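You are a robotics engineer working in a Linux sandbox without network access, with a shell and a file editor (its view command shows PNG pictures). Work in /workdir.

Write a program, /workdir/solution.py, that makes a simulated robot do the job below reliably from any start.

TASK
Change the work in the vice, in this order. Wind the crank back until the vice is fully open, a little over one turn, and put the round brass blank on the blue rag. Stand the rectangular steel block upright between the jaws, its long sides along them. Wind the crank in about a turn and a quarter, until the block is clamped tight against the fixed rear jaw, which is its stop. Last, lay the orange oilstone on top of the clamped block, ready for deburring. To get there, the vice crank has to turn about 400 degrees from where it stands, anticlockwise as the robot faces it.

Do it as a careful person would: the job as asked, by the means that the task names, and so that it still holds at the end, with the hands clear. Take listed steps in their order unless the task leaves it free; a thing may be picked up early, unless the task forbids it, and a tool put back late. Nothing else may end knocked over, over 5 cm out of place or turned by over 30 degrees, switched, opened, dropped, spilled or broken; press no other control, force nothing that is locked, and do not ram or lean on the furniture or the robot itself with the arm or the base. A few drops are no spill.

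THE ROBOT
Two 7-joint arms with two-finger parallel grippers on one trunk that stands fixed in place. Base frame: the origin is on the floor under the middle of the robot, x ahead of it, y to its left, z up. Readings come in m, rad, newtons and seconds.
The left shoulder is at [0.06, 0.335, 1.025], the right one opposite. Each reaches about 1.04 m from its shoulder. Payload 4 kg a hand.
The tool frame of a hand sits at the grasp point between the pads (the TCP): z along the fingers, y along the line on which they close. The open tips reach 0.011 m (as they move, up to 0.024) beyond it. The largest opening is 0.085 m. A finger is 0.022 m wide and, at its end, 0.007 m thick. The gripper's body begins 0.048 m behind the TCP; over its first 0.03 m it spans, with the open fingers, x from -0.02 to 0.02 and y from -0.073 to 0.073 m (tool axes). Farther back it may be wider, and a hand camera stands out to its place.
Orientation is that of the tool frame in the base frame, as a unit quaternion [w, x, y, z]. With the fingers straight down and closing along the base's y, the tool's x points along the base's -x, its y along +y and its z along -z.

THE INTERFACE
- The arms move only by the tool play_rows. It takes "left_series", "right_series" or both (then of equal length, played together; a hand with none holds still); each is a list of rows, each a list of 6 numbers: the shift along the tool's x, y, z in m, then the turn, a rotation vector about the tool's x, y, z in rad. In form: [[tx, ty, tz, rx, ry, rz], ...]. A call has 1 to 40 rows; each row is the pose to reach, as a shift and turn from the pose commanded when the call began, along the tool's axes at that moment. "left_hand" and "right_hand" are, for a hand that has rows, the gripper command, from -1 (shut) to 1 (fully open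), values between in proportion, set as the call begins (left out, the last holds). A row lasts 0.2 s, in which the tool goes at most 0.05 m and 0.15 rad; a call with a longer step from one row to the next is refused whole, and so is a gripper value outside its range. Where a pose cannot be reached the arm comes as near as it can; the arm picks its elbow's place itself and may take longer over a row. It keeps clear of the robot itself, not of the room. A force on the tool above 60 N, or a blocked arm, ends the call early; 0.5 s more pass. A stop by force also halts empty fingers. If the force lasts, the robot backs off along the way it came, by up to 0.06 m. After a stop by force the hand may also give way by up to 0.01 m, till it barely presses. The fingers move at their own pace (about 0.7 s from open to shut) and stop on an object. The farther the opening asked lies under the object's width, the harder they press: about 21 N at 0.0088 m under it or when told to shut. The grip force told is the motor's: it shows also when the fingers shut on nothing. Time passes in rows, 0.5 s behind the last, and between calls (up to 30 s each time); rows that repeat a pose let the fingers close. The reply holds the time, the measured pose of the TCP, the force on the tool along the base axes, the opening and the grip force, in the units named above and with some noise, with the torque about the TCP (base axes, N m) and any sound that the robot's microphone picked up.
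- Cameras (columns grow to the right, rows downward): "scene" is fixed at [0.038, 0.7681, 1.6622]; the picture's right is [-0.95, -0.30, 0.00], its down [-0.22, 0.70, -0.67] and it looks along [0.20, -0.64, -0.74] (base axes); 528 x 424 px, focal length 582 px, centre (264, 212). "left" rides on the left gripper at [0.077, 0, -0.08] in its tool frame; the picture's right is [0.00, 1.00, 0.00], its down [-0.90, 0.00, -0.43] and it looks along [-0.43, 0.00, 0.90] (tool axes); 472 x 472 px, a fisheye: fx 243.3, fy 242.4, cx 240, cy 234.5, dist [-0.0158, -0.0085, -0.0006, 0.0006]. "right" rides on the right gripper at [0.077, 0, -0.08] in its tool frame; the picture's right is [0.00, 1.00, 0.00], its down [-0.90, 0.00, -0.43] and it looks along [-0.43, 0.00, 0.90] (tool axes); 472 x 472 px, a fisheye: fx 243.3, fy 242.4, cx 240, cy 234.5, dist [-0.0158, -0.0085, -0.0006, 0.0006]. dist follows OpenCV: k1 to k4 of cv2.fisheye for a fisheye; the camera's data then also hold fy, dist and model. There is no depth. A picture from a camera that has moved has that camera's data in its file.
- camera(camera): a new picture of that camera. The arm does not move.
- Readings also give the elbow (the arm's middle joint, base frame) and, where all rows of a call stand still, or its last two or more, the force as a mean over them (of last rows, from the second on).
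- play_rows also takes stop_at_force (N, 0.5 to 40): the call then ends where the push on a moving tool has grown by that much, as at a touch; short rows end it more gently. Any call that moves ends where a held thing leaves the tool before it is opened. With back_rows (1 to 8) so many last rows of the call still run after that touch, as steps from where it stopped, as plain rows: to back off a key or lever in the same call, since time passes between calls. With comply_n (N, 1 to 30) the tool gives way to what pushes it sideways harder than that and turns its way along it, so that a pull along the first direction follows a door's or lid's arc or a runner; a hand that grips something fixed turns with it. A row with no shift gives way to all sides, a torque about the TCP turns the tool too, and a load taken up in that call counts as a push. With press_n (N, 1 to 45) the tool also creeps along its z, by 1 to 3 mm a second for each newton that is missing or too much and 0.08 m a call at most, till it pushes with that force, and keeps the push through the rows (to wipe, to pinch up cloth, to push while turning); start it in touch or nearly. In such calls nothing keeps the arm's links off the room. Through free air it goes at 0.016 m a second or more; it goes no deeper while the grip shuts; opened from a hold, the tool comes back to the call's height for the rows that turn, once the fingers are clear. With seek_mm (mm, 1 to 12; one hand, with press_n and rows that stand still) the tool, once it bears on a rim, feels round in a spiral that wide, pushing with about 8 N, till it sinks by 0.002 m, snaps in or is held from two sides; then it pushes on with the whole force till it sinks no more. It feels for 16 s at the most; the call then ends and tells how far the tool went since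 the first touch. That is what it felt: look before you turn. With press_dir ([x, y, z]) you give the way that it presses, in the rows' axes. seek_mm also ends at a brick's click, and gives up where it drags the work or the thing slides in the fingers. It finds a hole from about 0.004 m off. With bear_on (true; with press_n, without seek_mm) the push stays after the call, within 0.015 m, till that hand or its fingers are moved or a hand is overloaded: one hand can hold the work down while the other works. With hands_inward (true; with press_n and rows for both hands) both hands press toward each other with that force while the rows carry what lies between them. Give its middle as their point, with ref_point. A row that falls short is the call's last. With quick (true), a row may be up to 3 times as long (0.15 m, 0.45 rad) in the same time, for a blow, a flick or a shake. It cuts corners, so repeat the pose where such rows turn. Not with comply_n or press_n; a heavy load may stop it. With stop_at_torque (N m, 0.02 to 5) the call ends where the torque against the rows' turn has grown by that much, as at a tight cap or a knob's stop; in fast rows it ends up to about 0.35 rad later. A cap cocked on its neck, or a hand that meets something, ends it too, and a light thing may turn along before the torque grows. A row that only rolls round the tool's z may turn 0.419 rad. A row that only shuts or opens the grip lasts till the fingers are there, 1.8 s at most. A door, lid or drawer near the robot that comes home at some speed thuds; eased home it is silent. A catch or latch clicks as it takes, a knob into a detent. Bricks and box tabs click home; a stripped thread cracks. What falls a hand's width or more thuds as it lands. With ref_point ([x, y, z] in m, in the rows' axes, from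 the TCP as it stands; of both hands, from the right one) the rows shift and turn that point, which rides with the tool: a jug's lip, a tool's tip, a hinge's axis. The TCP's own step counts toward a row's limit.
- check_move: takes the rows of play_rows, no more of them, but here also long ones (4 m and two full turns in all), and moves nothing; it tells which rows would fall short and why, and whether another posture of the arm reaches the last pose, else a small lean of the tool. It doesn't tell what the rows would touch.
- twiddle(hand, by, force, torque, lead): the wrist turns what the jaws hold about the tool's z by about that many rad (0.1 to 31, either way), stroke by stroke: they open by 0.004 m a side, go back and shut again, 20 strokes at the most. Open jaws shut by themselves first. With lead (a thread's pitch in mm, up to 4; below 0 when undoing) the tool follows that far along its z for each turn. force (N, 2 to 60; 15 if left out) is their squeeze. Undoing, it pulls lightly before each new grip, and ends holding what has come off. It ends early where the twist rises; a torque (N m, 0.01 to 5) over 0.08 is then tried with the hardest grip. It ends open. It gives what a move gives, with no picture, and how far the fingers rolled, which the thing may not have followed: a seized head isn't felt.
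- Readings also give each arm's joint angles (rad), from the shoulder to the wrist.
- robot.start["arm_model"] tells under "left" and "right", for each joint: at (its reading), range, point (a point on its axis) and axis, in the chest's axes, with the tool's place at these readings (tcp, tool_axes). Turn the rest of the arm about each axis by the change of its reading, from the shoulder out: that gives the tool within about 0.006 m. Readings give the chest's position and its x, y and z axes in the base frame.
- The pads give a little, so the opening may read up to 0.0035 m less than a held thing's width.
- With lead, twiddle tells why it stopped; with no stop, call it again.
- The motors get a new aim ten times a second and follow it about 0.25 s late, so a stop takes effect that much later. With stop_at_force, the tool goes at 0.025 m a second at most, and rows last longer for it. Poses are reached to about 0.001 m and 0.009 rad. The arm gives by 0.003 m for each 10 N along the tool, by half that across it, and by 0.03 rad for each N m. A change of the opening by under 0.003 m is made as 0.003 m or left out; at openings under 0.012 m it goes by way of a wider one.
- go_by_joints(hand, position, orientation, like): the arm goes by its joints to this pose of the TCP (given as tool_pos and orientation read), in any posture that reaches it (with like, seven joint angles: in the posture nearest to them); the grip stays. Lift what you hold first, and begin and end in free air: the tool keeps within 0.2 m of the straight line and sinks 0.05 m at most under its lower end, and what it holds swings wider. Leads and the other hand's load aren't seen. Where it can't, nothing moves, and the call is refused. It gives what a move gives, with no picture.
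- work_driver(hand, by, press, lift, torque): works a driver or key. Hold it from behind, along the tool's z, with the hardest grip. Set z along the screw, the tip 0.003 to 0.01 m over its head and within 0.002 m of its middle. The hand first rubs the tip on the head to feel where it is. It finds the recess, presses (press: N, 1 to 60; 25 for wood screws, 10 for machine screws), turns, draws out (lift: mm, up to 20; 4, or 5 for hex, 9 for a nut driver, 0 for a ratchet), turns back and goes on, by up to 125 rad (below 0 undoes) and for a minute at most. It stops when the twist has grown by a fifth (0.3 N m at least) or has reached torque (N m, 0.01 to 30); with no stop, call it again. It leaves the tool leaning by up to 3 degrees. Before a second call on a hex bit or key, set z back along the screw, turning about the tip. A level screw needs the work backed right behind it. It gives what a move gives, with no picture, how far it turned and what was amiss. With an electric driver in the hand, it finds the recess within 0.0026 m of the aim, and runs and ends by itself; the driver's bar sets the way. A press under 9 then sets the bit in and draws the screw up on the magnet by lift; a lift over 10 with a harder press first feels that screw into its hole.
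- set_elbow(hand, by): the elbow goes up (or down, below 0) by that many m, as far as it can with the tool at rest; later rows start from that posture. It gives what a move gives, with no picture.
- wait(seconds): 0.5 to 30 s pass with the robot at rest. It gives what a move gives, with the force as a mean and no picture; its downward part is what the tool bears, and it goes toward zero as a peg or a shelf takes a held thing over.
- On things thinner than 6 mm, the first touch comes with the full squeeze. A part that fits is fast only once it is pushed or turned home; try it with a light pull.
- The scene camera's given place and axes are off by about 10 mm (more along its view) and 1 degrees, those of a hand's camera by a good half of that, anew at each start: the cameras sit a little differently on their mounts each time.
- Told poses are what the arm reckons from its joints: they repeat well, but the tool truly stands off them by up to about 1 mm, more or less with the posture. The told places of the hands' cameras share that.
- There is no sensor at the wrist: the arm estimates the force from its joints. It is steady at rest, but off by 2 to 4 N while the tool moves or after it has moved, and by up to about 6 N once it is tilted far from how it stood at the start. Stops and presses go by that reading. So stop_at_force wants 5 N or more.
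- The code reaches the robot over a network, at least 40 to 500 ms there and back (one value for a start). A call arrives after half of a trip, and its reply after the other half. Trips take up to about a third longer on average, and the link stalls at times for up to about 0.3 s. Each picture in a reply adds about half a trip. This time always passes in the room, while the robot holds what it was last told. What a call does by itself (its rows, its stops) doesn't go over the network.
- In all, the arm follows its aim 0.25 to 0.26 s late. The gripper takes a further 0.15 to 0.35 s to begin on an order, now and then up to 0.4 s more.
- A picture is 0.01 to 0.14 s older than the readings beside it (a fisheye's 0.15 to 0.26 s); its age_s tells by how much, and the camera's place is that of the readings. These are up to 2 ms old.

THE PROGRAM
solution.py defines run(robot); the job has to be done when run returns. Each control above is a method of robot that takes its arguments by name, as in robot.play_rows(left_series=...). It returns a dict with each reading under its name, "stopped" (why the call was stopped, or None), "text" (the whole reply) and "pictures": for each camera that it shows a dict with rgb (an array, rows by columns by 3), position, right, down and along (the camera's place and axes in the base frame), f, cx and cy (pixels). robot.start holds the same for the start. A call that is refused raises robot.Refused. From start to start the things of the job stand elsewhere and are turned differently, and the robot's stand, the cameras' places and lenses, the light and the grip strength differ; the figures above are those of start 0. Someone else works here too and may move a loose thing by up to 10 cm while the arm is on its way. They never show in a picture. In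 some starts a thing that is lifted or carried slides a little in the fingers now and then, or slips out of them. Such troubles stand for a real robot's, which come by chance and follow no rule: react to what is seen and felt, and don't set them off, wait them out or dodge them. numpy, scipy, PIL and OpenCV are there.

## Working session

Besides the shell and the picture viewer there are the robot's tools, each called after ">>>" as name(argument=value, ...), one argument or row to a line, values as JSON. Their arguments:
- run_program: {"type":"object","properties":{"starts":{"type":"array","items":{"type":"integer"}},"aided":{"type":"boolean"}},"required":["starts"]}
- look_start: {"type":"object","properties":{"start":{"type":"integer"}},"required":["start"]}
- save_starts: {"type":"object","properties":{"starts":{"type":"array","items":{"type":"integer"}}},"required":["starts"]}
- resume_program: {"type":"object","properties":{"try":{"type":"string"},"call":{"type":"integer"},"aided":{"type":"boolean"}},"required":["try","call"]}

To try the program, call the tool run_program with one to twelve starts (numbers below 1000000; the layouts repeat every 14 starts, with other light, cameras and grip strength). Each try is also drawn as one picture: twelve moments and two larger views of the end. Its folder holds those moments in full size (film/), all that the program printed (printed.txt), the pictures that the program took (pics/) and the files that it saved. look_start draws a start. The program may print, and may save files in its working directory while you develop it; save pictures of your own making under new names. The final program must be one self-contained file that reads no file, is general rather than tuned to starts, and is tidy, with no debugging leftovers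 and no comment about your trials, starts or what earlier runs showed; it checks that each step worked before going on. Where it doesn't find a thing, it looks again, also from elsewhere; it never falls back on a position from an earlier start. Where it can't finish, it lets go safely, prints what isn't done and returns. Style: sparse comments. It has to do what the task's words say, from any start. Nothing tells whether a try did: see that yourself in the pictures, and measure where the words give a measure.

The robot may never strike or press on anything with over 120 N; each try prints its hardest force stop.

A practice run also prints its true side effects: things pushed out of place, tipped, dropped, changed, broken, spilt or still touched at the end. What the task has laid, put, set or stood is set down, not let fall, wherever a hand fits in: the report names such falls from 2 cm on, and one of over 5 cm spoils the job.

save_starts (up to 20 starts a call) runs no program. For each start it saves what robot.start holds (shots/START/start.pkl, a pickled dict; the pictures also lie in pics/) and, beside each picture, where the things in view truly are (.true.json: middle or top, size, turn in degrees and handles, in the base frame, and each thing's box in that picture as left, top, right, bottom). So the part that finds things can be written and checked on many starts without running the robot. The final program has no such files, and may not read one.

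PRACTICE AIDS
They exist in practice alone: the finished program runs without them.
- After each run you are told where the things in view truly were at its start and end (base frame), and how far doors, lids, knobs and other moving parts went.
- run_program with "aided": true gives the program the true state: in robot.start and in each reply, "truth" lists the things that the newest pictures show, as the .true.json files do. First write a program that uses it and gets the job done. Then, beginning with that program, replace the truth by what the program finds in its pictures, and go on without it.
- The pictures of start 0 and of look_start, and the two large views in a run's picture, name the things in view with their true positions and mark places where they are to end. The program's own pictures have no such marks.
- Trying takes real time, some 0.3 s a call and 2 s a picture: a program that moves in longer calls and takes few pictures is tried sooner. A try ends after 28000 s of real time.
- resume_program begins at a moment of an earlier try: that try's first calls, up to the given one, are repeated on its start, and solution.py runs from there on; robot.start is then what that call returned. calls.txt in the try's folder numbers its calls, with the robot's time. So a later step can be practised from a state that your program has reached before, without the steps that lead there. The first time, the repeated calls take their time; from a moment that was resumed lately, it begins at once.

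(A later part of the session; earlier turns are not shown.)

```bash
cd /workdir && ls -la . src dev && wc -l src/*.py && cat src/a_geometry.py src/b_body.py
```

```text
.:
total 76
drwxr-xr-x  8 agent agent  4096 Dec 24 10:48 .
drwxr-xr-x 22 root  root   4096 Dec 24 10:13 ..
drwxr-xr-x  2 agent agent  4096 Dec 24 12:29 dev
drwxr-xr-x  2 agent agent  4096 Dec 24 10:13 pics
drwxr-xr-x 26 agent agent  4096 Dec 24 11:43 runs
drwxr-xr-x 36 agent agent  4096 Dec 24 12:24 shots
-rw-r--r--  1 agent agent 41861 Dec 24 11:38 solution.py
drwxr-xr-x  2 agent agent  4096 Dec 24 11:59 src
drwxr-xr-x  3 agent agent  4096 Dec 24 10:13 start0

dev:
total 14868
drwxr-xr-x 2 agent agent    4096 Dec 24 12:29 .
drwxr-xr-x 8 agent agent    4096 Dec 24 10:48 ..
-rw-r--r-- 1 agent agent    1222 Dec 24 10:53 aided.py
-rw-r--r-- 1 agent agent 4354334 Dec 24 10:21 all_left.png
-rw-r--r-- 1 agent agent 4273252 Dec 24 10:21 all_right.png
-rw-r--r-- 1 agent agent 3959540 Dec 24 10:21 all_scene.png
-rw-r--r-- 1 agent agent    2848 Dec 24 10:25 ba0.py
-rw-r--r-- 1 agent agent    2543 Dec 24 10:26 ba1.py
-rw-r--r-- 1 agent agent    2471 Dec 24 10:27 base.py
-rw-r--r-- 1 agent agent     284 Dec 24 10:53 build.py
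-rw-r--r-- 1 agent agent    2690 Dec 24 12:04 data.py
-rw-r--r-- 1 agent agent    1700 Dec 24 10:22 ex1.py
-rw-r--r-- 1 agent agent    2419 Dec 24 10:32 ex2.py
-rw-r--r-- 1 agent agent    1591 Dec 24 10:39 ex3.py
-rw-r--r-- 1 agent agent     866 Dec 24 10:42 ex4.py
-rw-r--r-- 1 agent agent    1672 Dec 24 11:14 ex5.py
-rw-r--r-- 1 agent agent    1025 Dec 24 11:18 ex6.py
-rw-r--r-- 1 agent agent    1517 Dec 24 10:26 geo.py
-rw-r--r-- 1 agent agent    1226 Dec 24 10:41 kin0.py
-rw-r--r-- 1 agent agent    3782 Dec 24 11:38 log.py
-rw-r--r-- 1 agent agent    4260 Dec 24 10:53 mock.py
-rw-r--r-- 1 agent agent    6213 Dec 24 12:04 mounts.pkl
-rw-r--r-- 1 agent agent    1006 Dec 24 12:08 r_find.py
-rw-r--r-- 1 agent agent 2475964 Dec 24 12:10 s.png
-rw-r--r-- 1 agent agent     605 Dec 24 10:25 sheet.py
-rw-r--r-- 1 agent agent    1944 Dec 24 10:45 sweep.py
-rw-r--r-- 1 agent agent    1794 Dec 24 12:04 t_col.py
-rw-r--r-- 1 agent agent     846 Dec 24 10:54 t_crank.py
-rw-r--r-- 1 agent agent    3123 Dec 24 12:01 t_dim.py
-rw-r--r-- 1 agent agent    1801 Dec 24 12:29 t_eyes.py
-rw-r--r-- 1 agent agent    1931 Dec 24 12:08 t_find.py
-rw-r--r-- 1 agent agent     872 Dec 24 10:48 t_kin.py
-rw-r--r-- 1 agent agent     703 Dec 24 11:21 t_self.py
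-rw-r--r-- 1 agent agent     756 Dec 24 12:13 t_spot.py
-rw-r--r-- 1 agent agent    1229 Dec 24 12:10 t_vice.py
-rw-r--r-- 1 agent agent    1091 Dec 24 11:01 t_why.py
-rw-r--r-- 1 agent agent    1606 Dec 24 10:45 tri.py
-rw-r--r-- 1 agent agent     435 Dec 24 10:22 truth.py
-rw-r--r-- 1 agent agent     953 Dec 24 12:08 v_find.py

src:
total 80
drwxr-xr-x 2 agent agent  4096 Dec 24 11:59 .
drwxr-xr-x 8 agent agent  4096 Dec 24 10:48 ..
-rw-r--r-- 1 agent agent 13547 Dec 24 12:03 a_geometry.py
-rw-r--r-- 1 agent agent  3538 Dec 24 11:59 b_body.py
-rw-r--r-- 1 agent agent 23711 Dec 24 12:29 c_vision.py
-rw-r--r-- 1 agent agent 13441 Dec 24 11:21 d_planning.py
-rw-r--r-- 1 agent agent  8798 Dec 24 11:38 e_job.py
  329 src/a_geometry.py
   79 src/b_body.py
  454 src/c_vision.py
  239 src/d_planning.py
  202 src/e_job.py
 1303 total
"""Change the work in a vice: open it, swap the blank for the block, clamp it, lay the oilstone on.

Poses are 4 x 4 matrices in the base frame. The vice's own frame has its origin on the bench under
the middle of the open jaws, x along the screw away from the crank, y to the left and z up.
"""
from collections import namedtuple
from functools import lru_cache
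from itertools import product

import cv2
import numpy as np
from scipy.spatial.transform import Rotation

HANDS = ("left", "right")
WIDEST = 0.085
CAMERA_PLACE = np.array([0.077, 0.0, -0.08])
TRUNK = (((-0.200, -0.445, 0.700), (0.170, 0.445, 0.760)), ((-0.060, -0.035, 0.760), (0.005, 0.035, 1.800)))

BLOCK = np.array([0.070, 0.040, 0.060])
STONE = np.array([0.100, 0.028, 0.024])
BLANK = np.array([0.040, 0.050, 0.040])
TIN = np.array([0.087, 0.087, 0.060])

BED = 0.045
JAW_TOP = 0.085
REAR_JAW = 0.023
PITCH = 0.005
CRANK_AXIS = 0.028
CRANK_RADIUS = 0.066
CRANK_GRIP = -0.174
CRANK_THICKNESS = 0.020
CRANK_OPENING = 0.036
TURN_TO_OPEN = np.radians(400)
TURN_TO_CLAMP = np.radians(450)
EDGE_STEP = 0.004

# Boxes as (low corner, high corner) in the vice's frame.
BENCH = ((-0.105, -0.128, -0.800), (0.490, 0.700, 0.0))
FIXTURES = (
    ((0.160, 0.148, 0.0), (0.400, 0.392, 0.065)),      # cleaner: base and controls
    ((0.185, 0.150, 0.0), (0.400, 0.390, 0.175)),      # cleaner: tank
    ((0.200, 0.215, 0.0), (0.230, 0.325, 0.215)),      # cleaner: handle
    ((-0.035, 0.460, 0.0), (0.200, 0.660, 0.380)),     # height gauge
    ((0.355, -0.095, 0.405), (0.500, 0.365, 0.620)),   # control panel over the bench
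    ((0.342, -0.065, 0.445), (0.360, 0.345, 0.505)),   # its buttons
    ((0.318, -0.060, 0.448), (0.360, -0.008, 0.500)),  # its emergency stop
    ((0.485, -0.170, -0.800), (1.200, 1.200, 1.000)),  # the machine behind the bench
    ((-2.000, -1.200, -0.800), (1.200, -1.060, 1.000)),  # the side wall
)


class Trouble(Exception):
    pass


def other(hand):
    return HANDS[hand == "left"]


def shift(x=0.0, y=0.0, z=0.0):
    pose = np.eye(4)
    pose[:3, 3] = x, y, z
    return pose


def turn(x=0.0, y=0.0, z=0.0):
    pose = np.eye(4)
    pose[:3, :3] = cv2.Rodrigues(np.array([x, y, z], float))[0]
    return pose


def nudge(six):
    return shift(*six[:3]) @ turn(*six[3:6])


def inv(pose):
    return np.linalg.inv(pose)


def apply(pose, points):
    return np.asarray(points) @ pose[:3, :3].T + pose[:3, 3]


def rotvec(matrix):
    return cv2.Rodrigues(matrix[:3, :3])[0].ravel()


def heading(pose):
    return np.arctan2(pose[1, 0], pose[0, 0])


def wrap(angle, period=2 * np.pi):
    return (angle + period / 2) % period - period / 2


def unit(vectors):
    return vectors / (np.linalg.norm(vectors, axis=-1, keepdims=True) + 1e-12)


def apart(a, b):
    return np.linalg.norm(a[:3, 3] - b[:3, 3]), np.linalg.norm(rotvec(inv(a) @ b))


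def line(a, b, step=0.03, roll=0.11):
    """Evenly spaced poses from a (left out) to b."""
    distance, angle = apart(a, b)
    count = int(max(1, np.ceil(distance / step), np.ceil(angle / roll)))
    way, swing = b[:3, 3] - a[:3, 3], rotvec(inv(a) @ b)
    return [shift(*way * s) @ a @ turn(*swing * s) for s in np.arange(1, count + 1) / count]


DOWN = turn(y=np.pi)


@lru_cache(64)
def edge_points(size, axis):
    """Points along a solid's edges, each with the normals of the two faces that meet there."""
    half, axes, rows = np.array(size) / 2, np.eye(3), []
    if axis is None:
        for k, a, b in product(range(3), (-1, 1), (-1, 1)):
            first, second = a * axes[k - 1], b * axes[k - 2]
            for along in np.linspace(-1, 1, int(size[k] / EDGE_STEP) + 2)[1:-1]:
                rows.append(((first + second + along * axes[k]) * half, first, second))
    else:
        for end, angle in product((-1, 1), np.arange(0, 2 * np.pi, EDGE_STEP / half[axis - 1])):
            first, second = end * axes[axis], np.cos(angle) * axes[axis - 1] + np.sin(angle) * axes[axis - 2]
            rows.append(((first + second) * half, first, second))
    return np.swapaxes(rows, 0, 1)


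class Solid(namedtuple("Solid", "pose size axis rounding", defaults=(None, 0.0))):
    """A box, or a cylinder round its own axis of that number."""

    def at(self, pose):
        return self._replace(pose=pose)

    def distance(self, points):
        local = self.pose[:3, :3].T @ (np.reshape(points, (-1, 3)) - self.pose[:3, 3]).T
        out = np.abs(local) - self.size[:, None] / 2
        if self.axis is not None:
            radial = np.hypot(local[self.axis - 1], local[self.axis - 2]) - self.size[self.axis - 1] / 2
            out = np.array([radial, out[self.axis]])
        distance = np.sqrt(np.sum(np.maximum(out, 0) ** 2, axis=0)) + np.minimum(out.max(0), 0)
        return distance.reshape(np.shape(points)[:-1])

    def balls(self):
        """Points all over the solid, as balls without a radius."""
        points = np.array(list(product(*[np.linspace(-s, s, 5) / 2 for s in self.size])))
        points = points[self.at(np.eye(4)).distance(points) < 0.003]
        return np.c_[points, np.zeros(len(points))]

    def edges(self, eye):
        """Points on the edges that the eye can see, and the way these run there."""
        eye = apply(inv(self.pose), eye)
        points, first, second = edge_points(tuple(self.size), self.axis)
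        along, sight = np.cross(first, second), eye - points
        facing = np.sum([np.sum(normal * sight, axis=1) > 0 for normal in (first, second)], axis=0)
        outward = unit(np.cross(along, sight))
        outward *= np.sign(np.sum(outward * (first + second), axis=1))[:, None]
        seen = facing == 1 if self.rounding else facing > 0
        points, along = (points + self.rounding * (outward - first - second))[seen], along[seen]
        if self.axis is not None:
            axis, radius = np.eye(3)[self.axis], self.size[self.axis - 1] / 2
            toward = eye * (1 - axis)
            sine = min(radius / np.linalg.norm(toward), 1.0)
            heights = np.arange(EDGE_STEP, self.size[self.axis], EDGE_STEP) - self.size[self.axis] / 2
            for side in (-1, 1):
                radial = sine * unit(toward) + side * np.sqrt(1 - sine ** 2) * np.cross(axis, unit(toward))
                points = np.vstack([points, radius * radial + np.outer(heights, axis)])
                along = np.vstack([along, np.tile(axis, (len(heights), 1))])
        return apply(self.pose, points), along @ self.pose[:3, :3].T

    def hides(self, eye, points):
        eye, points = apply(inv(self.pose), eye), apply(inv(self.pose), points)
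        half = np.maximum(self.size / 2 - 0.0006, 1e-4)
        crossings = np.array([-half - eye, half - eye])[:, None] / (points - eye + 1e-9)
        enter, leave = crossings.min(0).max(1), crossings.max(0).min(1)
        return (enter < np.minimum(leave, 1)) & (leave > 0)

    def height(self):
        up = np.abs(self.pose[2, :3])
        if self.axis is None:
            return up @ self.size
        along = min(up[self.axis], 1.0)
        return along * self.size[self.axis] + np.sqrt(1 - along ** 2) * self.size[self.axis - 1]


def box(frame, low, high, axis=None, rounding=0.0):
    low, high = np.array(low), np.array(high)
    return Solid(frame @ shift(*(low + high) / 2), high - low, axis, rounding)


def rod(a, b, radius):
    along, length = unit(b - a), np.linalg.norm(b - a)
    side = unit(np.cross(along, (0.6, 0.8, 0.01)))
    pose = shift(*(a + b) / 2)
    pose[:3, :3] = np.c_[side, np.cross(along, side), along]
    return Solid(pose, np.array([2 * radius, 2 * radius, length]), 2)


def clearance(balls, solids):
    centres = np.ascontiguousarray(balls[..., :3])
    return np.min(np.min([solid.distance(centres) for solid in solids], axis=0) - balls[..., 3], axis=-1)


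def placed(pose, balls):
    return np.c_[apply(pose, balls[:, :3]), balls[:, 3]]


def front_jaw(crank):
    return crank / (2 * np.pi) * PITCH - REAR_JAW


def vice_solids(vice, crank):
    front = front_jaw(crank)
    return [box(vice, (-0.093, -0.071, 0), (0.089, 0.071, 0.011)),
            box(vice, (-0.091, -0.040, 0), (0.072, 0.040, BED)),
            box(vice, (-0.105, -0.028, 0.005), (-0.083, 0.028, 0.050)),
            box(vice, (front - 0.034, -0.046, BED), (front, 0.046, JAW_TOP)),
            box(vice, (REAR_JAW, -0.046, BED), (0.070, 0.046, JAW_TOP))] + [
            box(vice @ shift(x, y), (-0.01, -0.01, 0), (0.01, 0.01, 0.026), 2)
            for x, y in product((-0.071, 0.071), (-0.056, 0.056))]


def crank_solids(vice, angle):
    crank = vice @ shift(z=CRANK_AXIS) @ turn(x=angle)
    half = CRANK_THICKNESS / 2
    return [box(crank @ shift(z=CRANK_RADIUS), (-0.202, -half, -half), (-0.144, half, half), 0),
            box(crank, (-0.140, -0.009, -0.009), (-0.133, 0.009, CRANK_RADIUS + 0.009)),
            box(crank, (-0.133, -0.011, -0.011), (-0.104, 0.011, 0.011), 0)]


def fingertip(gap):
    """How far the tips reach beyond the TCP at this opening."""
    return np.sqrt(0.0572 ** 2 - (gap / 2 - 0.005) ** 2) - 0.032


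@lru_cache(64)
def hand_balls(gap):
    """The gripper, its cameras and the wrist as balls (x, y, z, radius) in the tool frame."""
    half, tip = gap / 2, fingertip(gap)
    finger = [(x, half + 0.0035, tip - back, 0.0035)
              for x in (-0.0075, 0, 0.0075) for back in (0.0035, 0.012, 0.022)]
    for x in (-0.007, 0.007):
        finger += [(x, half + 0.007, tip - 0.033, 0.007), (x, half + 0.013, tip - 0.045, 0.009),
                   (x, half + 0.025, tip - 0.052, 0.007), (x, half / 2 + 0.042, tip / 2 - 0.064, 0.009),
                   (x, 0.058, -0.075, 0.010)]
    finger += [(0, 0.02, -0.068, 0.02), (0.06, 0.028, -0.15, 0.024)]
    body = [(0, 0, -0.068, 0.02), (0, 0, -0.11, 0.04), (-0.046, 0, -0.097, 0.02), (-0.046, 0, -0.115, 0.02),
            (0.083, 0, -0.088, 0.024), (0.06, 0, -0.15, 0.024)]
    body += [(0, 0, -back, 0.048) for back in (0.16, 0.2, 0.24, 0.28, 0.31)]
    finger = np.array(finger)
    return np.vstack([finger, finger * (1, -1, 1, 1), body])


class Arm:
    def __init__(self, model, chest):
        self.zero = np.array(model["at"])
        self.points = apply(chest, model["point"])
        self.axes = unit(np.array(model["axis"]) @ chest[:3, :3].T)
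        tool = shift(*model["tcp"])
        tool[:3, :3] = Rotation.from_matrix(np.array(model["tool_axes"]).T).as_matrix()
        self.tool = chest @ tool
        self.low, self.high = np.array(model["range"]).T + [[0.04], [-0.04]]
        self.low[3] += 0.2
        self.shoulder = self.points[1]
        chain = [self.shoulder, self.points[3], self.points[5], self.tool[:3, 3]]
        self.upper, self.fore, self.wrist = np.linalg.norm(np.diff(chain, axis=0), axis=1)

    def forward(self, q):
        """The tool's pose, and a point on each joint's axis with that axis."""
        rotation, offset = np.eye(3), np.zeros(3)
        points, axes = np.empty((7, 3)), np.empty((7, 3))
        for i, angle in enumerate(q - self.zero):
            points[i], axes[i] = rotation @ self.points[i] + offset, rotation @ self.axes[i]
            rotation = rotation @ cv2.Rodrigues(self.axes[i] * angle)[0]
            offset = points[i] - rotation @ self.points[i]
        moved = shift(*offset)
        moved[:3, :3] = rotation
        return moved @ self.tool, points, axes

    def converge(self, q, goal, free=np.ones(7)):
        for _ in range(25):
            pose, points, axes = self.forward(q)
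            error = np.r_[goal[:3, 3] - pose[:3, 3], rotvec(goal[:3, :3] @ pose[:3, :3].T)]
            if np.abs(error).max() < 3e-4:
                return q
            jacobian = np.vstack([np.cross(axes, pose[:3, 3] - points).T, axes.T]) * free
            change = jacobian.T @ np.linalg.solve(jacobian @ jacobian.T + 1e-5 * np.eye(6), error)
            q = q + change * min(1.0, 0.4 / np.abs(change).max())
        return None

    def allows(self, q):
        return q is not None and np.all(q > self.low) and np.all(q < self.high)

    def posture(self, goal):
        """The joint angles with the elbow straight up, or None."""
        x, y, z = goal[:3, 3] - self.wrist * goal[:3, 2] - self.shoulder
        reach = np.linalg.norm([x, y, z])
        cosine = (reach ** 2 - self.upper ** 2 - self.fore ** 2) / (2 * self.upper * self.fore)
        if not -0.82 < cosine < 0.99:
            return None
        bend = np.arccos(cosine)
        lean = np.arctan2(np.hypot(x, y), z) - np.arcsin(self.fore * np.sin(bend) / reach)
        q = np.array([np.sign(self.axes[0, 2]) * np.arctan2(y, x), lean, 0, bend, 0, np.pi - lean - bend, 0])
        pose, _, axes = self.forward(q)
        q[6] = np.arctan2(np.cross(pose[:3, 0], goal[:3, 0]) @ axes[6], pose[:3, 0] @ goal[:3, 0])
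        q = self.converge(q, goal, np.array([1, 1, 0, 1, 1, 1, 1]))
        if q is not None:
            q[6] = wrap(q[6])
        return q if self.allows(q) else None

    def track(self, q, poses):
        """The postures in which the arm would follow these poses, or None if it can't."""
        postures = []
        for pose in poses:
            q = self.converge(q, pose)
            if not self.allows(q):
                return None
            postures.append(q)
        return postures

    def link_balls(self, q):
        points = self.forward(q)[1]
        centres = np.vstack([np.linspace(points[5], points[3], 8), (points[3] + points[1]) / 2])
        return np.c_[centres, np.full(len(centres), 0.05)]

    def balls(self, q, gap):
        return np.vstack([placed(self.forward(q)[0], hand_balls(gap)), self.link_balls(q)])


class Body:
    """The robot's controls, with what it last read."""

    def __init__(self, robot):
        self.robot, self.state = robot, dict(robot.start)
        chest = shift(*self.state["chest position"])
        chest[:3, :3] = np.array(self.state["chest axes"]).T
        self.arms = {hand: Arm(self.state["arm_model"][hand], chest) for hand in HANDS}
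        self.aim = {hand: self.pose(hand) for hand in HANDS}
        self.mounts = {camera: np.zeros(6) for camera in HANDS + ("scene",)}

    def call(self, control, **arguments):
        try:
            reply = getattr(self.robot, control)(**arguments)
        except self.robot.Refused as refusal:
            raise Trouble(f"{control} was refused: {refusal}") from None
        self.state.update(reply)
        return reply

    def pose(self, hand):
        w, x, y, z = self.state[hand + "_orientation"]
        pose = shift(*self.state[hand + "_tool_pos"])
        pose[:3, :3] = Rotation.from_quat([x, y, z, w]).as_matrix()
        return pose

    def joints(self, hand):
        return np.array(self.state[hand + "_joint angles"])

    def gap(self, hand):
        return self.state[hand + "_finger_gap"]

    def force(self, hand):
        return np.array(self.state[hand + "_wrist_force"])

    def follow(self, hand, poses, **options):
        """Takes the tool through the poses; false if it did not get to the last."""
        for first in range(0, len(poses), 40):
            part = poses[first:first + 40]
            steps = [inv(self.aim[hand]) @ pose for pose in part]
            rows = [np.r_[step[:3, 3], rotvec(step)].tolist() for step in steps]
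            reply = self.call("play_rows", **{hand + "_series": rows}, **options)
            if reply["stopped"] or "out of reach" in reply["text"]:
                self.aim[hand] = self.pose(hand)
                return False
            self.aim[hand] = part[-1]
        return True

    def move(self, hand, goal, step=0.03, **options):
        return self.follow(hand, line(self.aim[hand], goal, step), **options)

    def trim(self, hand, goal):
        """A short move in free air that also makes up for the arm's sag."""
        self.aim[hand] = self.pose(hand)
        return self.move(hand, goal, 0.01)

    def set_gap(self, hand, gap):
        command = float(np.clip(2 * gap / WIDEST - 1, -1, 1))
        self.call("play_rows", **{hand + "_series": [[0.0] * 6], hand + "_hand": command})
        return self.gap(hand)

    def swing(self, hand, goal, posture):
        x, y, z, w = Rotation.from_matrix(goal[:3, :3]).as_quat().tolist()
        reply = self.call("go_by_joints", hand=hand, position=goal[:3, 3].tolist(),
                          orientation=[w, x, y, z], like=posture.tolist())
        self.aim[hand] = self.pose(hand) if reply["stopped"] else goal
        if reply["stopped"]:
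            raise Trouble(f"the {hand} arm was stopped on its way")

    def picture(self, camera):
        return View(self.call("camera", camera=camera)["pictures"][camera], camera, self)

    def solids(self, hand, posture):
        """The parts of the robot that this hand has to keep clear of, with the other arm in that posture."""
        tool, points, _ = self.arms[other(hand)].forward(posture)
        columns = [rod(arm.shoulder - (0, 0, 0.3), arm.shoulder, 0.06) for arm in self.arms.values()]
        return columns + [box(np.eye(4), *corners) for corners in TRUNK] + [
            rod(points[1], points[3], 0.06), rod(points[3], points[5], 0.06), rod(points[5], tool[:3, 3], 0.11)]
```

```bash
cd /workdir && cat src/c_vision.py
```

```text
Match = namedtuple("Match", "view points pixels normals weights")

# Tints as log(red / green) and log(green / blue), with their spread; all but the wood's are relative to it.
WOOD = (0.19, 0.29)
TINTS = {"blank": ((0.0, 0.30), (0.06, 0.11)), "block": ((-0.18, -0.28), (0.05, 0.07)),
         "stone": ((0.22, 0.04), (0.06, 0.10)), "tin": ((-0.24, -0.36), (0.07, 0.10)),
         "rag": ((-0.43, -0.56), (0.08, 0.11))}
GLARE = {"block": 1.0, "blank": 0.5}


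def tints(rgb):
    tint = -np.diff(np.log(cv2.GaussianBlur(rgb, (0, 0), 1.0) + 10), axis=2)
    samples, wood = tint[::3, ::3].reshape(-1, 2), np.float32(WOOD)
    for width in (0.12, 0.09, 0.06):
        near = samples[np.linalg.norm(samples - wood, axis=1) < width]
        wood = np.median(near, axis=0) if len(near) > 300 else wood
    return tint - wood


class View:
    """A picture with its camera's model, its edges and its tints."""

    def __init__(self, picture, camera, body):
        self.camera, self.mount = camera, body.mounts[camera]
        self.focal = np.array([picture["f"], picture.get("fy", picture["f"])])
        self.centre = np.array([picture["cx"], picture["cy"]]) - 0.5
        self.lens = np.r_[picture["dist"][::-1], 1] if "dist" in picture else None
        self.told = shift(*picture["position"])
        self.told[:3, :3] = Rotation.from_matrix(np.array([picture[k] for k in ("right", "down", "along")]).T).as_matrix()
        self.tool, self.gap = (body.pose(camera), body.gap(camera)) if camera in HANDS else (None, None)
        if camera in HANDS:
            self.told[:3, 3] = apply(self.tool, CAMERA_PLACE)
        self.rgb = np.asarray(picture["rgb"], np.float32)
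        self.clear, self.tint, self.maps = self.unmasked(), tints(self.rgb), {}
        level = np.log(cv2.GaussianBlur(self.rgb, (0, 0), 0.7) + 40)
        x, y = (cv2.Sobel(level, -1, *order) / 8 for order in ((1, 0), (0, 1)))
        self.slopes = np.dstack([np.mean(y * y - x * x, axis=2), np.mean(-2 * x * y, axis=2)]) * self.clear[..., None]
        size = np.linalg.norm(self.slopes, axis=2, keepdims=True)
        self.grain = cv2.GaussianBlur(self.slopes / (size + 0.03 ** 2), (0, 0), 2.0)

    @property
    def pose(self):
        return self.told @ nudge(self.mount)

    @property
    def eye(self):
        return self.pose[:3, 3]

    def bend(self, angle):
        return np.tan(np.minimum(angle, 1.5)) if self.lens is None else angle * np.polyval(self.lens, angle ** 2)

    def project(self, points):
        pose = self.pose
        local = (points - pose[:3, 3]) @ pose[:3, :3]
        radius = np.hypot(local[..., 0], local[..., 1]) + 1e-9
        scale = self.bend(np.minimum(np.arctan2(radius, local[..., 2]), 1.5)) / radius
        return local[..., :2] * scale[..., None] * self.focal + self.centre

    def ray(self, pixel):
        offset, angles = (pixel - self.centre) / self.focal, np.linspace(0, 1.4, 300)
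        angle = np.interp(np.linalg.norm(offset), self.bend(angles), angles)
        return self.pose[:3, :3] @ np.r_[unit(offset) * np.sin(angle), np.cos(angle)]

    def unmasked(self):
        """Where the picture shows the room, not the lens's rim or the camera's own hand."""
        clear = np.ones(self.rgb.shape[:2], np.uint8)
        if self.tool is not None:
            clear = cv2.circle(0 * clear, tuple(self.centre.astype(int).tolist()), 252, 1, -1)
            balls = hand_balls(round(self.gap, 3))
            balls = placed(self.tool, balls[(balls[:, 0] < 0.03) & (balls[:, 2] > -0.1)])
            for pixel, ball in zip(self.project(balls[:, :3]), balls):
                radius = self.focal[0] * (ball[3] + 0.003) / np.linalg.norm(ball[:3] - self.eye)
                cv2.circle(clear, tuple(pixel.astype(int).tolist()), int(radius), 0, -1)
        return clear.astype(np.float32)

    def read(self, image, pixels):
        shape = pixels.shape[:-1] + image.shape[2:]
        if not pixels.size:
            return np.zeros(shape)
        places = pixels.astype(np.float32).reshape(-1, pixels.shape[-2], 2)
        return cv2.remap(image, places, None, cv2.INTER_LINEAR).reshape(shape)

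    def likeness(self, name):
        if name not in self.maps:
            tint, spread = np.float32(TINTS[name])
            alike = np.exp(-0.5 * np.sum(((self.tint - tint) / spread) ** 2, axis=2))
            glare = (self.rgb.max(2) > 235) * (self.rgb.min(2) > 200) * np.float32(GLARE.get(name, 0))
            self.maps[name] = np.maximum(alike, glare) * self.clear
        return self.maps[name]

    def sees(self, points, others):
        seen = self.read(self.clear, self.project(points[:, None]))[:, 0] > 0.99
        distance = np.linalg.norm(self.eye - points, axis=1)
        seen &= (distance < 0.002 * self.focal[0]) & ((self.eye[2] - points[:, 2] > 0.4 * distance) | (distance < 0.15))
        for solid in others:
            seen[seen] = ~solid.hides(self.eye, points[seen])
        return seen

    def outline(self, parts, others=()):
        """The parts' edges that nothing hides: points, and their direction in the picture."""
        eye, points, along = self.eye, [], []
        for part in parts:
            at, way = part.edges(eye)
            hidden = np.zeros(len(at), bool)
            for solid in list(parts) + list(others):
                if solid is not part:
                    hidden |= solid.hides(eye, at)
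            points.append(at[~hidden])
            along.append(way[~hidden])
        points, along = np.vstack(points), np.vstack(along)
        return points, unit(self.project(points + 0.001 * along) - self.project(points))

    def support(self, points, along, shifts):
        """How well the edges agree with the picture's at each of these shifts, summed over them."""
        grain = self.read(self.grain, self.project(points + shifts[:, None]))
        return np.sum(grain * doubled(along), axis=(1, 2))

    def match(self, parts, frame, others, reach):
        """Pairs the parts' edges with the picture's, up to so many pixels to either side."""
        points, along = self.outline([part.at(frame @ part.pose) for part in parts], others)
        inside = self.read(self.clear, self.project(points)) > 0.99
        points, along = points[inside], along[inside]
        pixels, normals = self.project(points), along[:, ::-1] * (1, -1)
        offsets = np.arange(-reach - 1, reach + 1.1)
        slopes = sum(self.read(self.slopes, (pixels + step * along)[:, None] + offsets[:, None] * normals[:, None])
                     for step in (-1.5, 0, 1.5)) / 3
        strength = np.sqrt(np.maximum(np.sum(slopes * doubled(along)[:, None], axis=2), 0))
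        before, here, after = strength[:, :-2], strength[:, 1:-1], strength[:, 2:]
        worth = here ** 2 / (here ** 2 + 0.025 ** 2) * (here > before) * (here >= after)
        peaks = offsets[1:-1] + (after - before) / np.maximum(4 * here - 2 * before - 2 * after, 1e-9)
        best = np.arange(len(points)), np.argmax(worth * np.exp(-0.5 * (offsets[1:-1] / reach) ** 2), axis=1)
        found = np.clip(peaks[best], -reach - 1, reach + 1)
        return Match(self, apply(inv(frame), points), pixels + found[:, None] * normals, normals, worth[best])


def doubled(along):
    return np.c_[along[:, 0] ** 2 - along[:, 1] ** 2, 2 * along[:, 0] * along[:, 1]]


def misfit(match, frame):
    return np.sum((match.view.project(apply(frame, match.points)) - match.pixels) * match.normals, axis=1)


def solve(matches, frame, give, tolerance, mounts=()):
    """The frame, moved as far as its give allows, that lays the matched edges on each other; fits the mounts too."""
    change = np.zeros(6)
    unknowns = [(change, k, give[k]) for k in np.flatnonzero(give)]
    unknowns += [(mount, k, MOUNT_GIVE[k]) for mount in mounts for k in range(6)]
    prior = np.array([1 / spread ** 2 for _, _, spread in unknowns])
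    weights = np.concatenate([match.weights for match in matches])

    def errors():
        return np.concatenate([misfit(match, frame @ nudge(change)) for match in matches])

    for _ in range(3):
        error, columns = errors(), []
        for values, k, _ in unknowns:
            values[k] += 1e-5
            columns.append((errors() - error) / 1e-5)
            values[k] -= 1e-5
        jacobian, now = np.array(columns), np.array([values[k] for values, k, _ in unknowns])
        trust = jacobian * weights / (1 + (error / tolerance) ** 2) * 0.2
        steps = np.linalg.solve(trust @ jacobian.T + np.diag(prior), -trust @ error - prior * now)
        for (values, k, _), step in zip(unknowns, steps):
            values[k] += step
    return frame @ nudge(change)


def fit(views, parts, frame, give, others=(), reaches=(6, 4, 3, 2), mounts=()):
    """Moves the frame, with the parts given in it, onto the pictures' edges."""
    for reach in reaches:
        frame = solve([view.match(parts, frame, others, reach) for view in views], frame, give, reach / 3, mounts)
    return frame


def borne(views, parts, others=()):
    """For each point on the parts' edges, how far the pictures bear it out and how much it counts."""
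    matches = [view.match(parts, np.eye(4), others, 2) for view in views]
    found = [match.weights * np.exp(-0.5 * (misfit(match, np.eye(4)) / 1.2) ** 2) for match in matches]
    spacing = [EDGE_STEP * match.view.focal[0] / np.linalg.norm(match.points - match.view.eye, axis=1) for match in matches]
    return np.concatenate(found), np.minimum(np.concatenate(spacing) / 4, 1)


def agreement(views, parts, others=()):
    found, weights = borne(views, parts, others)
    return found @ weights / (weights.sum() + 8)


def evidence(views, parts, others=()):
    found, weights = borne(views, parts, others)
    return (found - CHANCE) @ weights


def grid(*spans):
    """All offsets within so many steps, for each (step, count)."""
    return np.array(list(product(*[step * np.arange(-count, count + 1) for step, count in spans])))


def scan(views, parts, frames, shifts, others=(), name=None, count=1):
    """The best few of these frames at these shifts, by the edges and, for a named thing, by its tint."""
    scores = []
    for frame in frames:
        solids = [part.at(frame @ part.pose) for part in parts]
        outlines = [view.outline(solids, others) for view in views]
        score = sum(view.support(*outline, shifts) for view, outline in zip(views, outlines))
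        scores.append(score / (sum(len(points) for points, _ in outlines) + 10))
        if name:
            points = skin(name, solids[0]) + shifts[:, None]
            scores[-1] += 0.5 * np.mean([view.read(view.likeness(name), view.project(points)) for view in views], (0, 2))
    scores, best = np.array(scores), []
    for _ in range(count):
        k, step = np.unravel_index(scores.argmax(), scores.shape)
        best.append(shift(*shifts[step]) @ frames[k])
        turned = np.array([distance + 0.03 * angle for distance, angle in (apart(frames[k], frame) for frame in frames)])
        scores[np.hypot(turned[:, None], np.linalg.norm(shifts - shifts[step], axis=1)) < 0.0065] = -np.inf
    return best


MOUNT_GIVE = np.array([0.006, 0.006, 0.008, 0.01, 0.01, 0.01])
FREE = np.array([0.02, 0.02, 0.02, 0.03, 0.03, 0.1])
UPRIGHT = np.array([0.02, 0.02, 0.02, 0, 0, 0.1])
STANDING = np.array([0.02, 0.02, 0, 0, 0, 0.2])
BETWEEN_PADS = np.array([0.004, 0, 0.006, 0, 0.08, 0])


def vice_parts(crank):
    """The vice as it looks, in its own frame."""
    frame, jaw = np.eye(4), shift(front_jaw(crank))
    return [box(frame, (-0.0925, -0.0705, 0), (0.089, 0.0705, 0.0104), rounding=0.002),
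            box(frame, (-0.1045, -0.0276, 0.005), (-0.083, 0.0276, 0.0488), rounding=0.003),
            box(jaw, (-0.0337, -0.045, 0.0466), (-0.0063, 0.045, JAW_TOP), rounding=0.003),
            box(jaw, (-0.0077, -0.045, 0.0466), (0, 0.045, JAW_TOP)),
            box(frame, (0.0305, -0.045, 0.0466), (0.0687, 0.045, JAW_TOP), rounding=0.003),
            box(frame, (0.0235, -0.045, 0.0466), (0.0306, 0.045, JAW_TOP)),
            box(frame, (-0.092, 0.0114, 0.012), (0.070, 0.040, 0.044)),
            box(frame, (-0.092, -0.040, 0.012), (0.070, -0.0114, 0.044)),
            box(shift(z=CRANK_AXIS), (-0.134, -0.0098, -0.0098), (-0.1045, 0.0098, 0.0098), 0)] + [
            box(shift(x, y), (-0.0106, -0.0106, 0.012), (0.0106, 0.0106, 0.014), 2)
            for x, y in product((-0.0726, 0.0694), (-0.0567, 0.0567))]


def tinted(views, name, points, others):
    """How much each of the points looks like the thing, and in how many of the views it shows."""
    total, count = np.zeros(len(points)), np.zeros(len(points))
    for view in views:
        seen = view.sees(points, others)
        total[seen] += view.read(view.likeness(name), view.project(points[seen, None]))[:, 0]
        count += seen
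    return total / np.maximum(count, 1), count


def peaks(heat, count, radius):
    heat, found = heat.copy(), []
    while len(found) < count and heat.max() > 0.12:
        found.append(np.unravel_index(heat.argmax(), heat.shape))
        cv2.circle(heat, (int(found[-1][1]), int(found[-1][0])), radius, 0, -1)
    return found


SHAPES = {"blank": Solid(np.eye(4), BLANK, 1), "block": Solid(np.eye(4), BLOCK),
          "stone": Solid(np.eye(4), STONE), "tin": Solid(np.eye(4), TIN, 2)}
POSTURES = {"blank": (np.eye(4), turn(x=np.pi / 2)), "block": (np.eye(4), turn(x=np.pi / 2), turn(y=np.pi / 2)),
            "stone": (np.eye(4), turn(x=np.pi / 2)), "tin": (np.eye(4),)}
CELL = 0.005
RAG = 0.003


CHANCE = 0.35
Sighting = namedtuple("Sighting", "merit thing edges tint")


def skin(name, thing):
    """Points that show in the thing's own tint: the steel's sides mirror the bench, so only its top counts."""
    points = apply(thing.pose, grid(*[(side / 3, 1) for side in thing.size]))
    points = points[thing.distance(points) < -0.003]
    if name in ("block", "tin"):
        k = np.argmax(np.abs(thing.pose[2, :3]))
        up = thing.pose[:3, k] * np.sign(thing.pose[2, k])
        points += np.outer(thing.size[k] / 2 - (points - thing.pose[:3, 3]) @ up, up)
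    return points


def assembled(frame, parts):
    return [part.at(frame @ part.pose) for part in parts]


class Eyes:
    """Brings the scene up to date from pictures."""

    def __init__(self, scene):
        self.scene = scene

    # The vice

    def vice(self):
        return assembled(self.scene.vice, vice_parts(self.scene.crank))

    def vice_candidates(self, view):
        """Poses of the vice round whatever is brass in the picture."""
        parts = vice_parts(self.scene.crank)
        for row, column in peaks(cv2.GaussianBlur(view.likeness("blank") * (view.tint[..., 1] > 0.1), (0, 0), 3), 3, 40):
            points = view.eye + np.outer(np.geomspace(0.15, 1.4, 55), view.ray(np.array([column, row])))
            points = points[np.abs(points[:, 2] - 0.9) < 0.2]
            if len(points):
                middle = points[len(points) // 2]
                aside = grid((0.006, 4), (0.006, 4), (0, 0)) @ view.pose[:3, :3].T
                frames = [shift(*middle) @ turn(z=yaw) @ shift(0, -0.01, -0.07) for yaw in np.radians(np.arange(-90, 91, 6))]
                for frame in scan([view], parts, frames, (points[:, None] - middle + aside).reshape(-1, 3), count=4):
                    yield fit([view], parts, frame, UPRIGHT, reaches=(4, 3, 2, 2))

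    def spot_vice(self, view):
        for frame in self.vice_candidates(view):
            solids = assembled(frame, vice_parts(self.scene.crank))
            if agreement([view], solids) > 0.55 and evidence([view], solids) > 60:
                self.scene.vice = frame
                return True
        return False

    def measure_vice(self, views):
        """Fits the vice and the cameras' mounts to close views of it; gives the hands whose cameras now fit."""
        parts, matches, frame = vice_parts(self.scene.crank), [], self.scene.vice
        for view in views:
            span = 7 if matches else 12
            shifts = grid((0.004, span), (0.004, span), (0.008, span // 2 + 1))
            starts = scan([view], parts, [frame @ turn(z=yaw) for yaw in (-0.04, 0, 0.04)], shifts, count=3)
            share, seen = max(((agreement([view], assembled(seen, parts)), seen)
                               for seen in (fit([view], parts, start, FREE) for start in starts)), key=lambda pair: pair[0])
            if share > 0.5:
                frame = frame if matches else shift(*(seen - frame)[:3, 3]) @ frame
                matches.append(view.match(parts, seen, (), 2))
        hands = [hand for hand in HANDS if sum(match.view.camera == hand for match in matches) >= 3]
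        matches = [match for match in matches if match.view.camera in hands]
        if matches:
            views = [match.view for match in matches]
            mounts = list({view.camera: view.mount for view in views}.values())
            for tolerance in (10, 3, 1):
                frame = solve(matches, frame, UPRIGHT, tolerance, mounts)
            self.scene.vice = fit(views, parts, frame, UPRIGHT, reaches=(3, 2, 2), mounts=mounts)
        return [hand for hand in hands if agreement([view for view in views if view.camera == hand], self.vice()) > 0.5]

    def read_crank(self, views):
        """Takes the crank's angle from the pictures, within half a turn of what was thought."""
        axis, others = self.scene.vice @ shift(z=CRANK_AXIS), self.vice()[:6]
        parts = crank_solids(shift(z=-CRANK_AXIS), 0)[:2]
        frames = [axis @ turn(x=angle) for angle in np.radians(np.arange(0, 360, 3))]
        start, = scan(views, parts, frames, np.zeros((1, 3)), others)
        frame = fit(views, parts, start, np.array([0, 0, 0, 0.1, 0, 0]), others, (4, 3, 2))
        self.debug = agreement(views, assembled(frame, parts), others)
        if agreement(views, assembled(frame, parts), others) < 0.3:
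            return False
        self.scene.crank += wrap(rotvec(inv(axis) @ frame)[0] - self.scene.crank)
        return True

    # The bench

    def screens(self, name):
        """What may stand between a camera and the thing."""
        return (self.vice()[:8] + [box(self.scene.vice, *corners) for corners in FIXTURES[:4]]
                + [thing for each, thing in self.scene.things.items() if each != name])

    def bench(self):
        (near, right, _), (far, left, _) = BENCH
        x, y = np.meshgrid(np.arange(near, far, CELL), np.arange(right, left, CELL), indexing="ij")
        return apply(self.scene.vice, np.dstack([x, y, 0 * x]))

    def find_rag(self, views):
        """Finds the middle of as much of the rag as lies open."""
        points = self.bench() + (0, 0, RAG)
        tint, _ = tinted(views, "rag", points.reshape(-1, 3), self.screens("rag"))
        blue = cv2.medianBlur((tint > 0.25).astype(np.uint8).reshape(points.shape[:2]), 3)
        room = cv2.distanceTransform(np.pad(blue, 1), cv2.DIST_L2, 5)[1:-1, 1:-1] * CELL
        if room.max() > 0.045:
            self.scene.rag = points[np.unravel_index(cv2.GaussianBlur(room, (0, 0), 1).argmax(), room.shape)]
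        self.debug = room.max()
        return room.max() > 0.045

    def rag_around(self, point, views):
        """Whether the bench is covered by the rag wherever it shows round this point."""
        angles = np.radians(np.arange(0, 360, 15))
        ring = np.c_[point[:2] + 0.045 * np.c_[np.cos(angles), np.sin(angles)], np.full(len(angles), self.scene.vice[2, 3] + RAG)]
        tint, shown = tinted(views, "rag", ring, self.screens("rag"))
        self.debug = np.count_nonzero(shown), np.mean(tint[shown > 0] > 0.15)
        return np.count_nonzero(shown) > 5 and np.mean(tint[shown > 0] > 0.15) > 0.85

    # Loose things

    def ground(self, name):
        """The points all over the bench on which the thing would come to lie."""
        points = self.bench()
        supports = vice_solids(self.scene.vice, self.scene.crank)[:5]
        for solid in supports + [thing for each, thing in self.scene.things.items() if each not in (name, "tin")]:
            over = solid.distance(points * (1, 1, 0) + (0, 0, solid.pose[2, 3])) < 0.002
            points[over, 2] = np.maximum(points[over, 2], solid.pose[2, 3] + solid.height() / 2)
        return points

    def rate(self, name, views, thing):
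        """How well the thing, at this pose, explains the pictures."""
        others, vice = self.screens(name), self.vice()
        tint, shown = tinted(views, name, skin(name, thing), others)
        tint = tint @ shown / (shown.sum() + 1)
        hiding = min(0, evidence(views, vice, [thing]) - evidence(views, vice))
        overlap = max(0, -clearance(placed(thing.pose, thing.balls()), others) - 0.003)
        merit = (evidence(views, [thing], others) + hiding) * (0.2 + tint) - 2000 * overlap
        return Sighting(merit, thing, agreement(views, [thing], others), tint)

    def settle(self, name, views, thing, give=STANDING):
        """The thing, fitted to the pictures from near this pose."""
        frame = shift(*thing.pose[:3, 3])
        shape = thing.at(inv(frame) @ thing.pose)
        return thing.at(fit(views, [shape], frame, give, self.screens(name), (4, 3, 2)) @ shape.pose)

    def candidates(self, name, views):
        ground, others = self.ground(name), self.screens(name)
        last = [self.scene.things[name]] if name in self.scene.things else []
        yield from last
        for posture in POSTURES[name]:
            shape = SHAPES[name].at(posture)
            heat, _ = tinted(views, name, ground.reshape(-1, 3) + (0, 0, shape.height()), others)
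            inner, outer = (cv2.GaussianBlur(heat.reshape(ground.shape[:2]), (0, 0), shape.size.min() * part / CELL)
                            for part in (0.3, 0.9))
            spots = [ground[cell] for cell in peaks(inner - 0.8 * outer, 5, 7)]
            if name in ("blank", "block"):
                spots += list(apply(self.scene.vice, [(0, -0.018, BED), (0, 0.018, BED)]))
            round_ = shape.axis is not None and abs(posture[2, shape.axis]) > 0.5
            for spot in spots:
                middle = shift(*spot) @ shift(z=shape.height() / 2)
                frames = [middle @ turn(z=yaw) for yaw in np.radians(np.arange(0, 1 if round_ else 180, 7.5))]
                for frame in scan(views, [shape], frames, grid((0.003, 7), (0.003, 7), (0, 0)), others, name, 3):
                    yield shape.at(frame @ posture)

    def find(self, name, views):
        """Looks for the thing wherever the pictures show the bench."""
        sightings = [self.rate(name, views, self.settle(name, views, thing)) for thing in self.candidates(name, views)]
        best = max(sightings, key=lambda sighting: sighting.merit, default=None)
        if best is None or not convincing(best):
            return False
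        self.scene.things[name] = best.thing
        return True

    def in_hand(self, name, view, held):
        """The held thing in the tool's frame, as it now sits between the pads."""
        frames = [view.tool @ turn(y=pitch) for pitch in np.radians(np.arange(-20, 21, 4))]
        shifts = (grid((0.002, 4), (0, 0), (0.002, 4)) + (0, 0, 0.004)) @ view.tool[:3, :3].T
        starts = [view.tool] + scan([view], [held], frames, shifts, name=name, count=3)
        fitted = [held.at(fit([view], [held], start, BETWEEN_PADS, reaches=(5, 3, 2)) @ held.pose) for start in starts]
        best = max(fitted, key=lambda thing: agreement([view], [thing]))
        self.debug = agreement([view], [best]), agreement([view], [held.at(view.tool @ held.pose)])
        return best.at(inv(view.tool) @ best.pose) if agreement([view], [best]) > 0.45 else held


def convincing(sighting):
    return sighting.merit > 6 and sighting.edges > 0.45 and sighting.tint > 0.3
```

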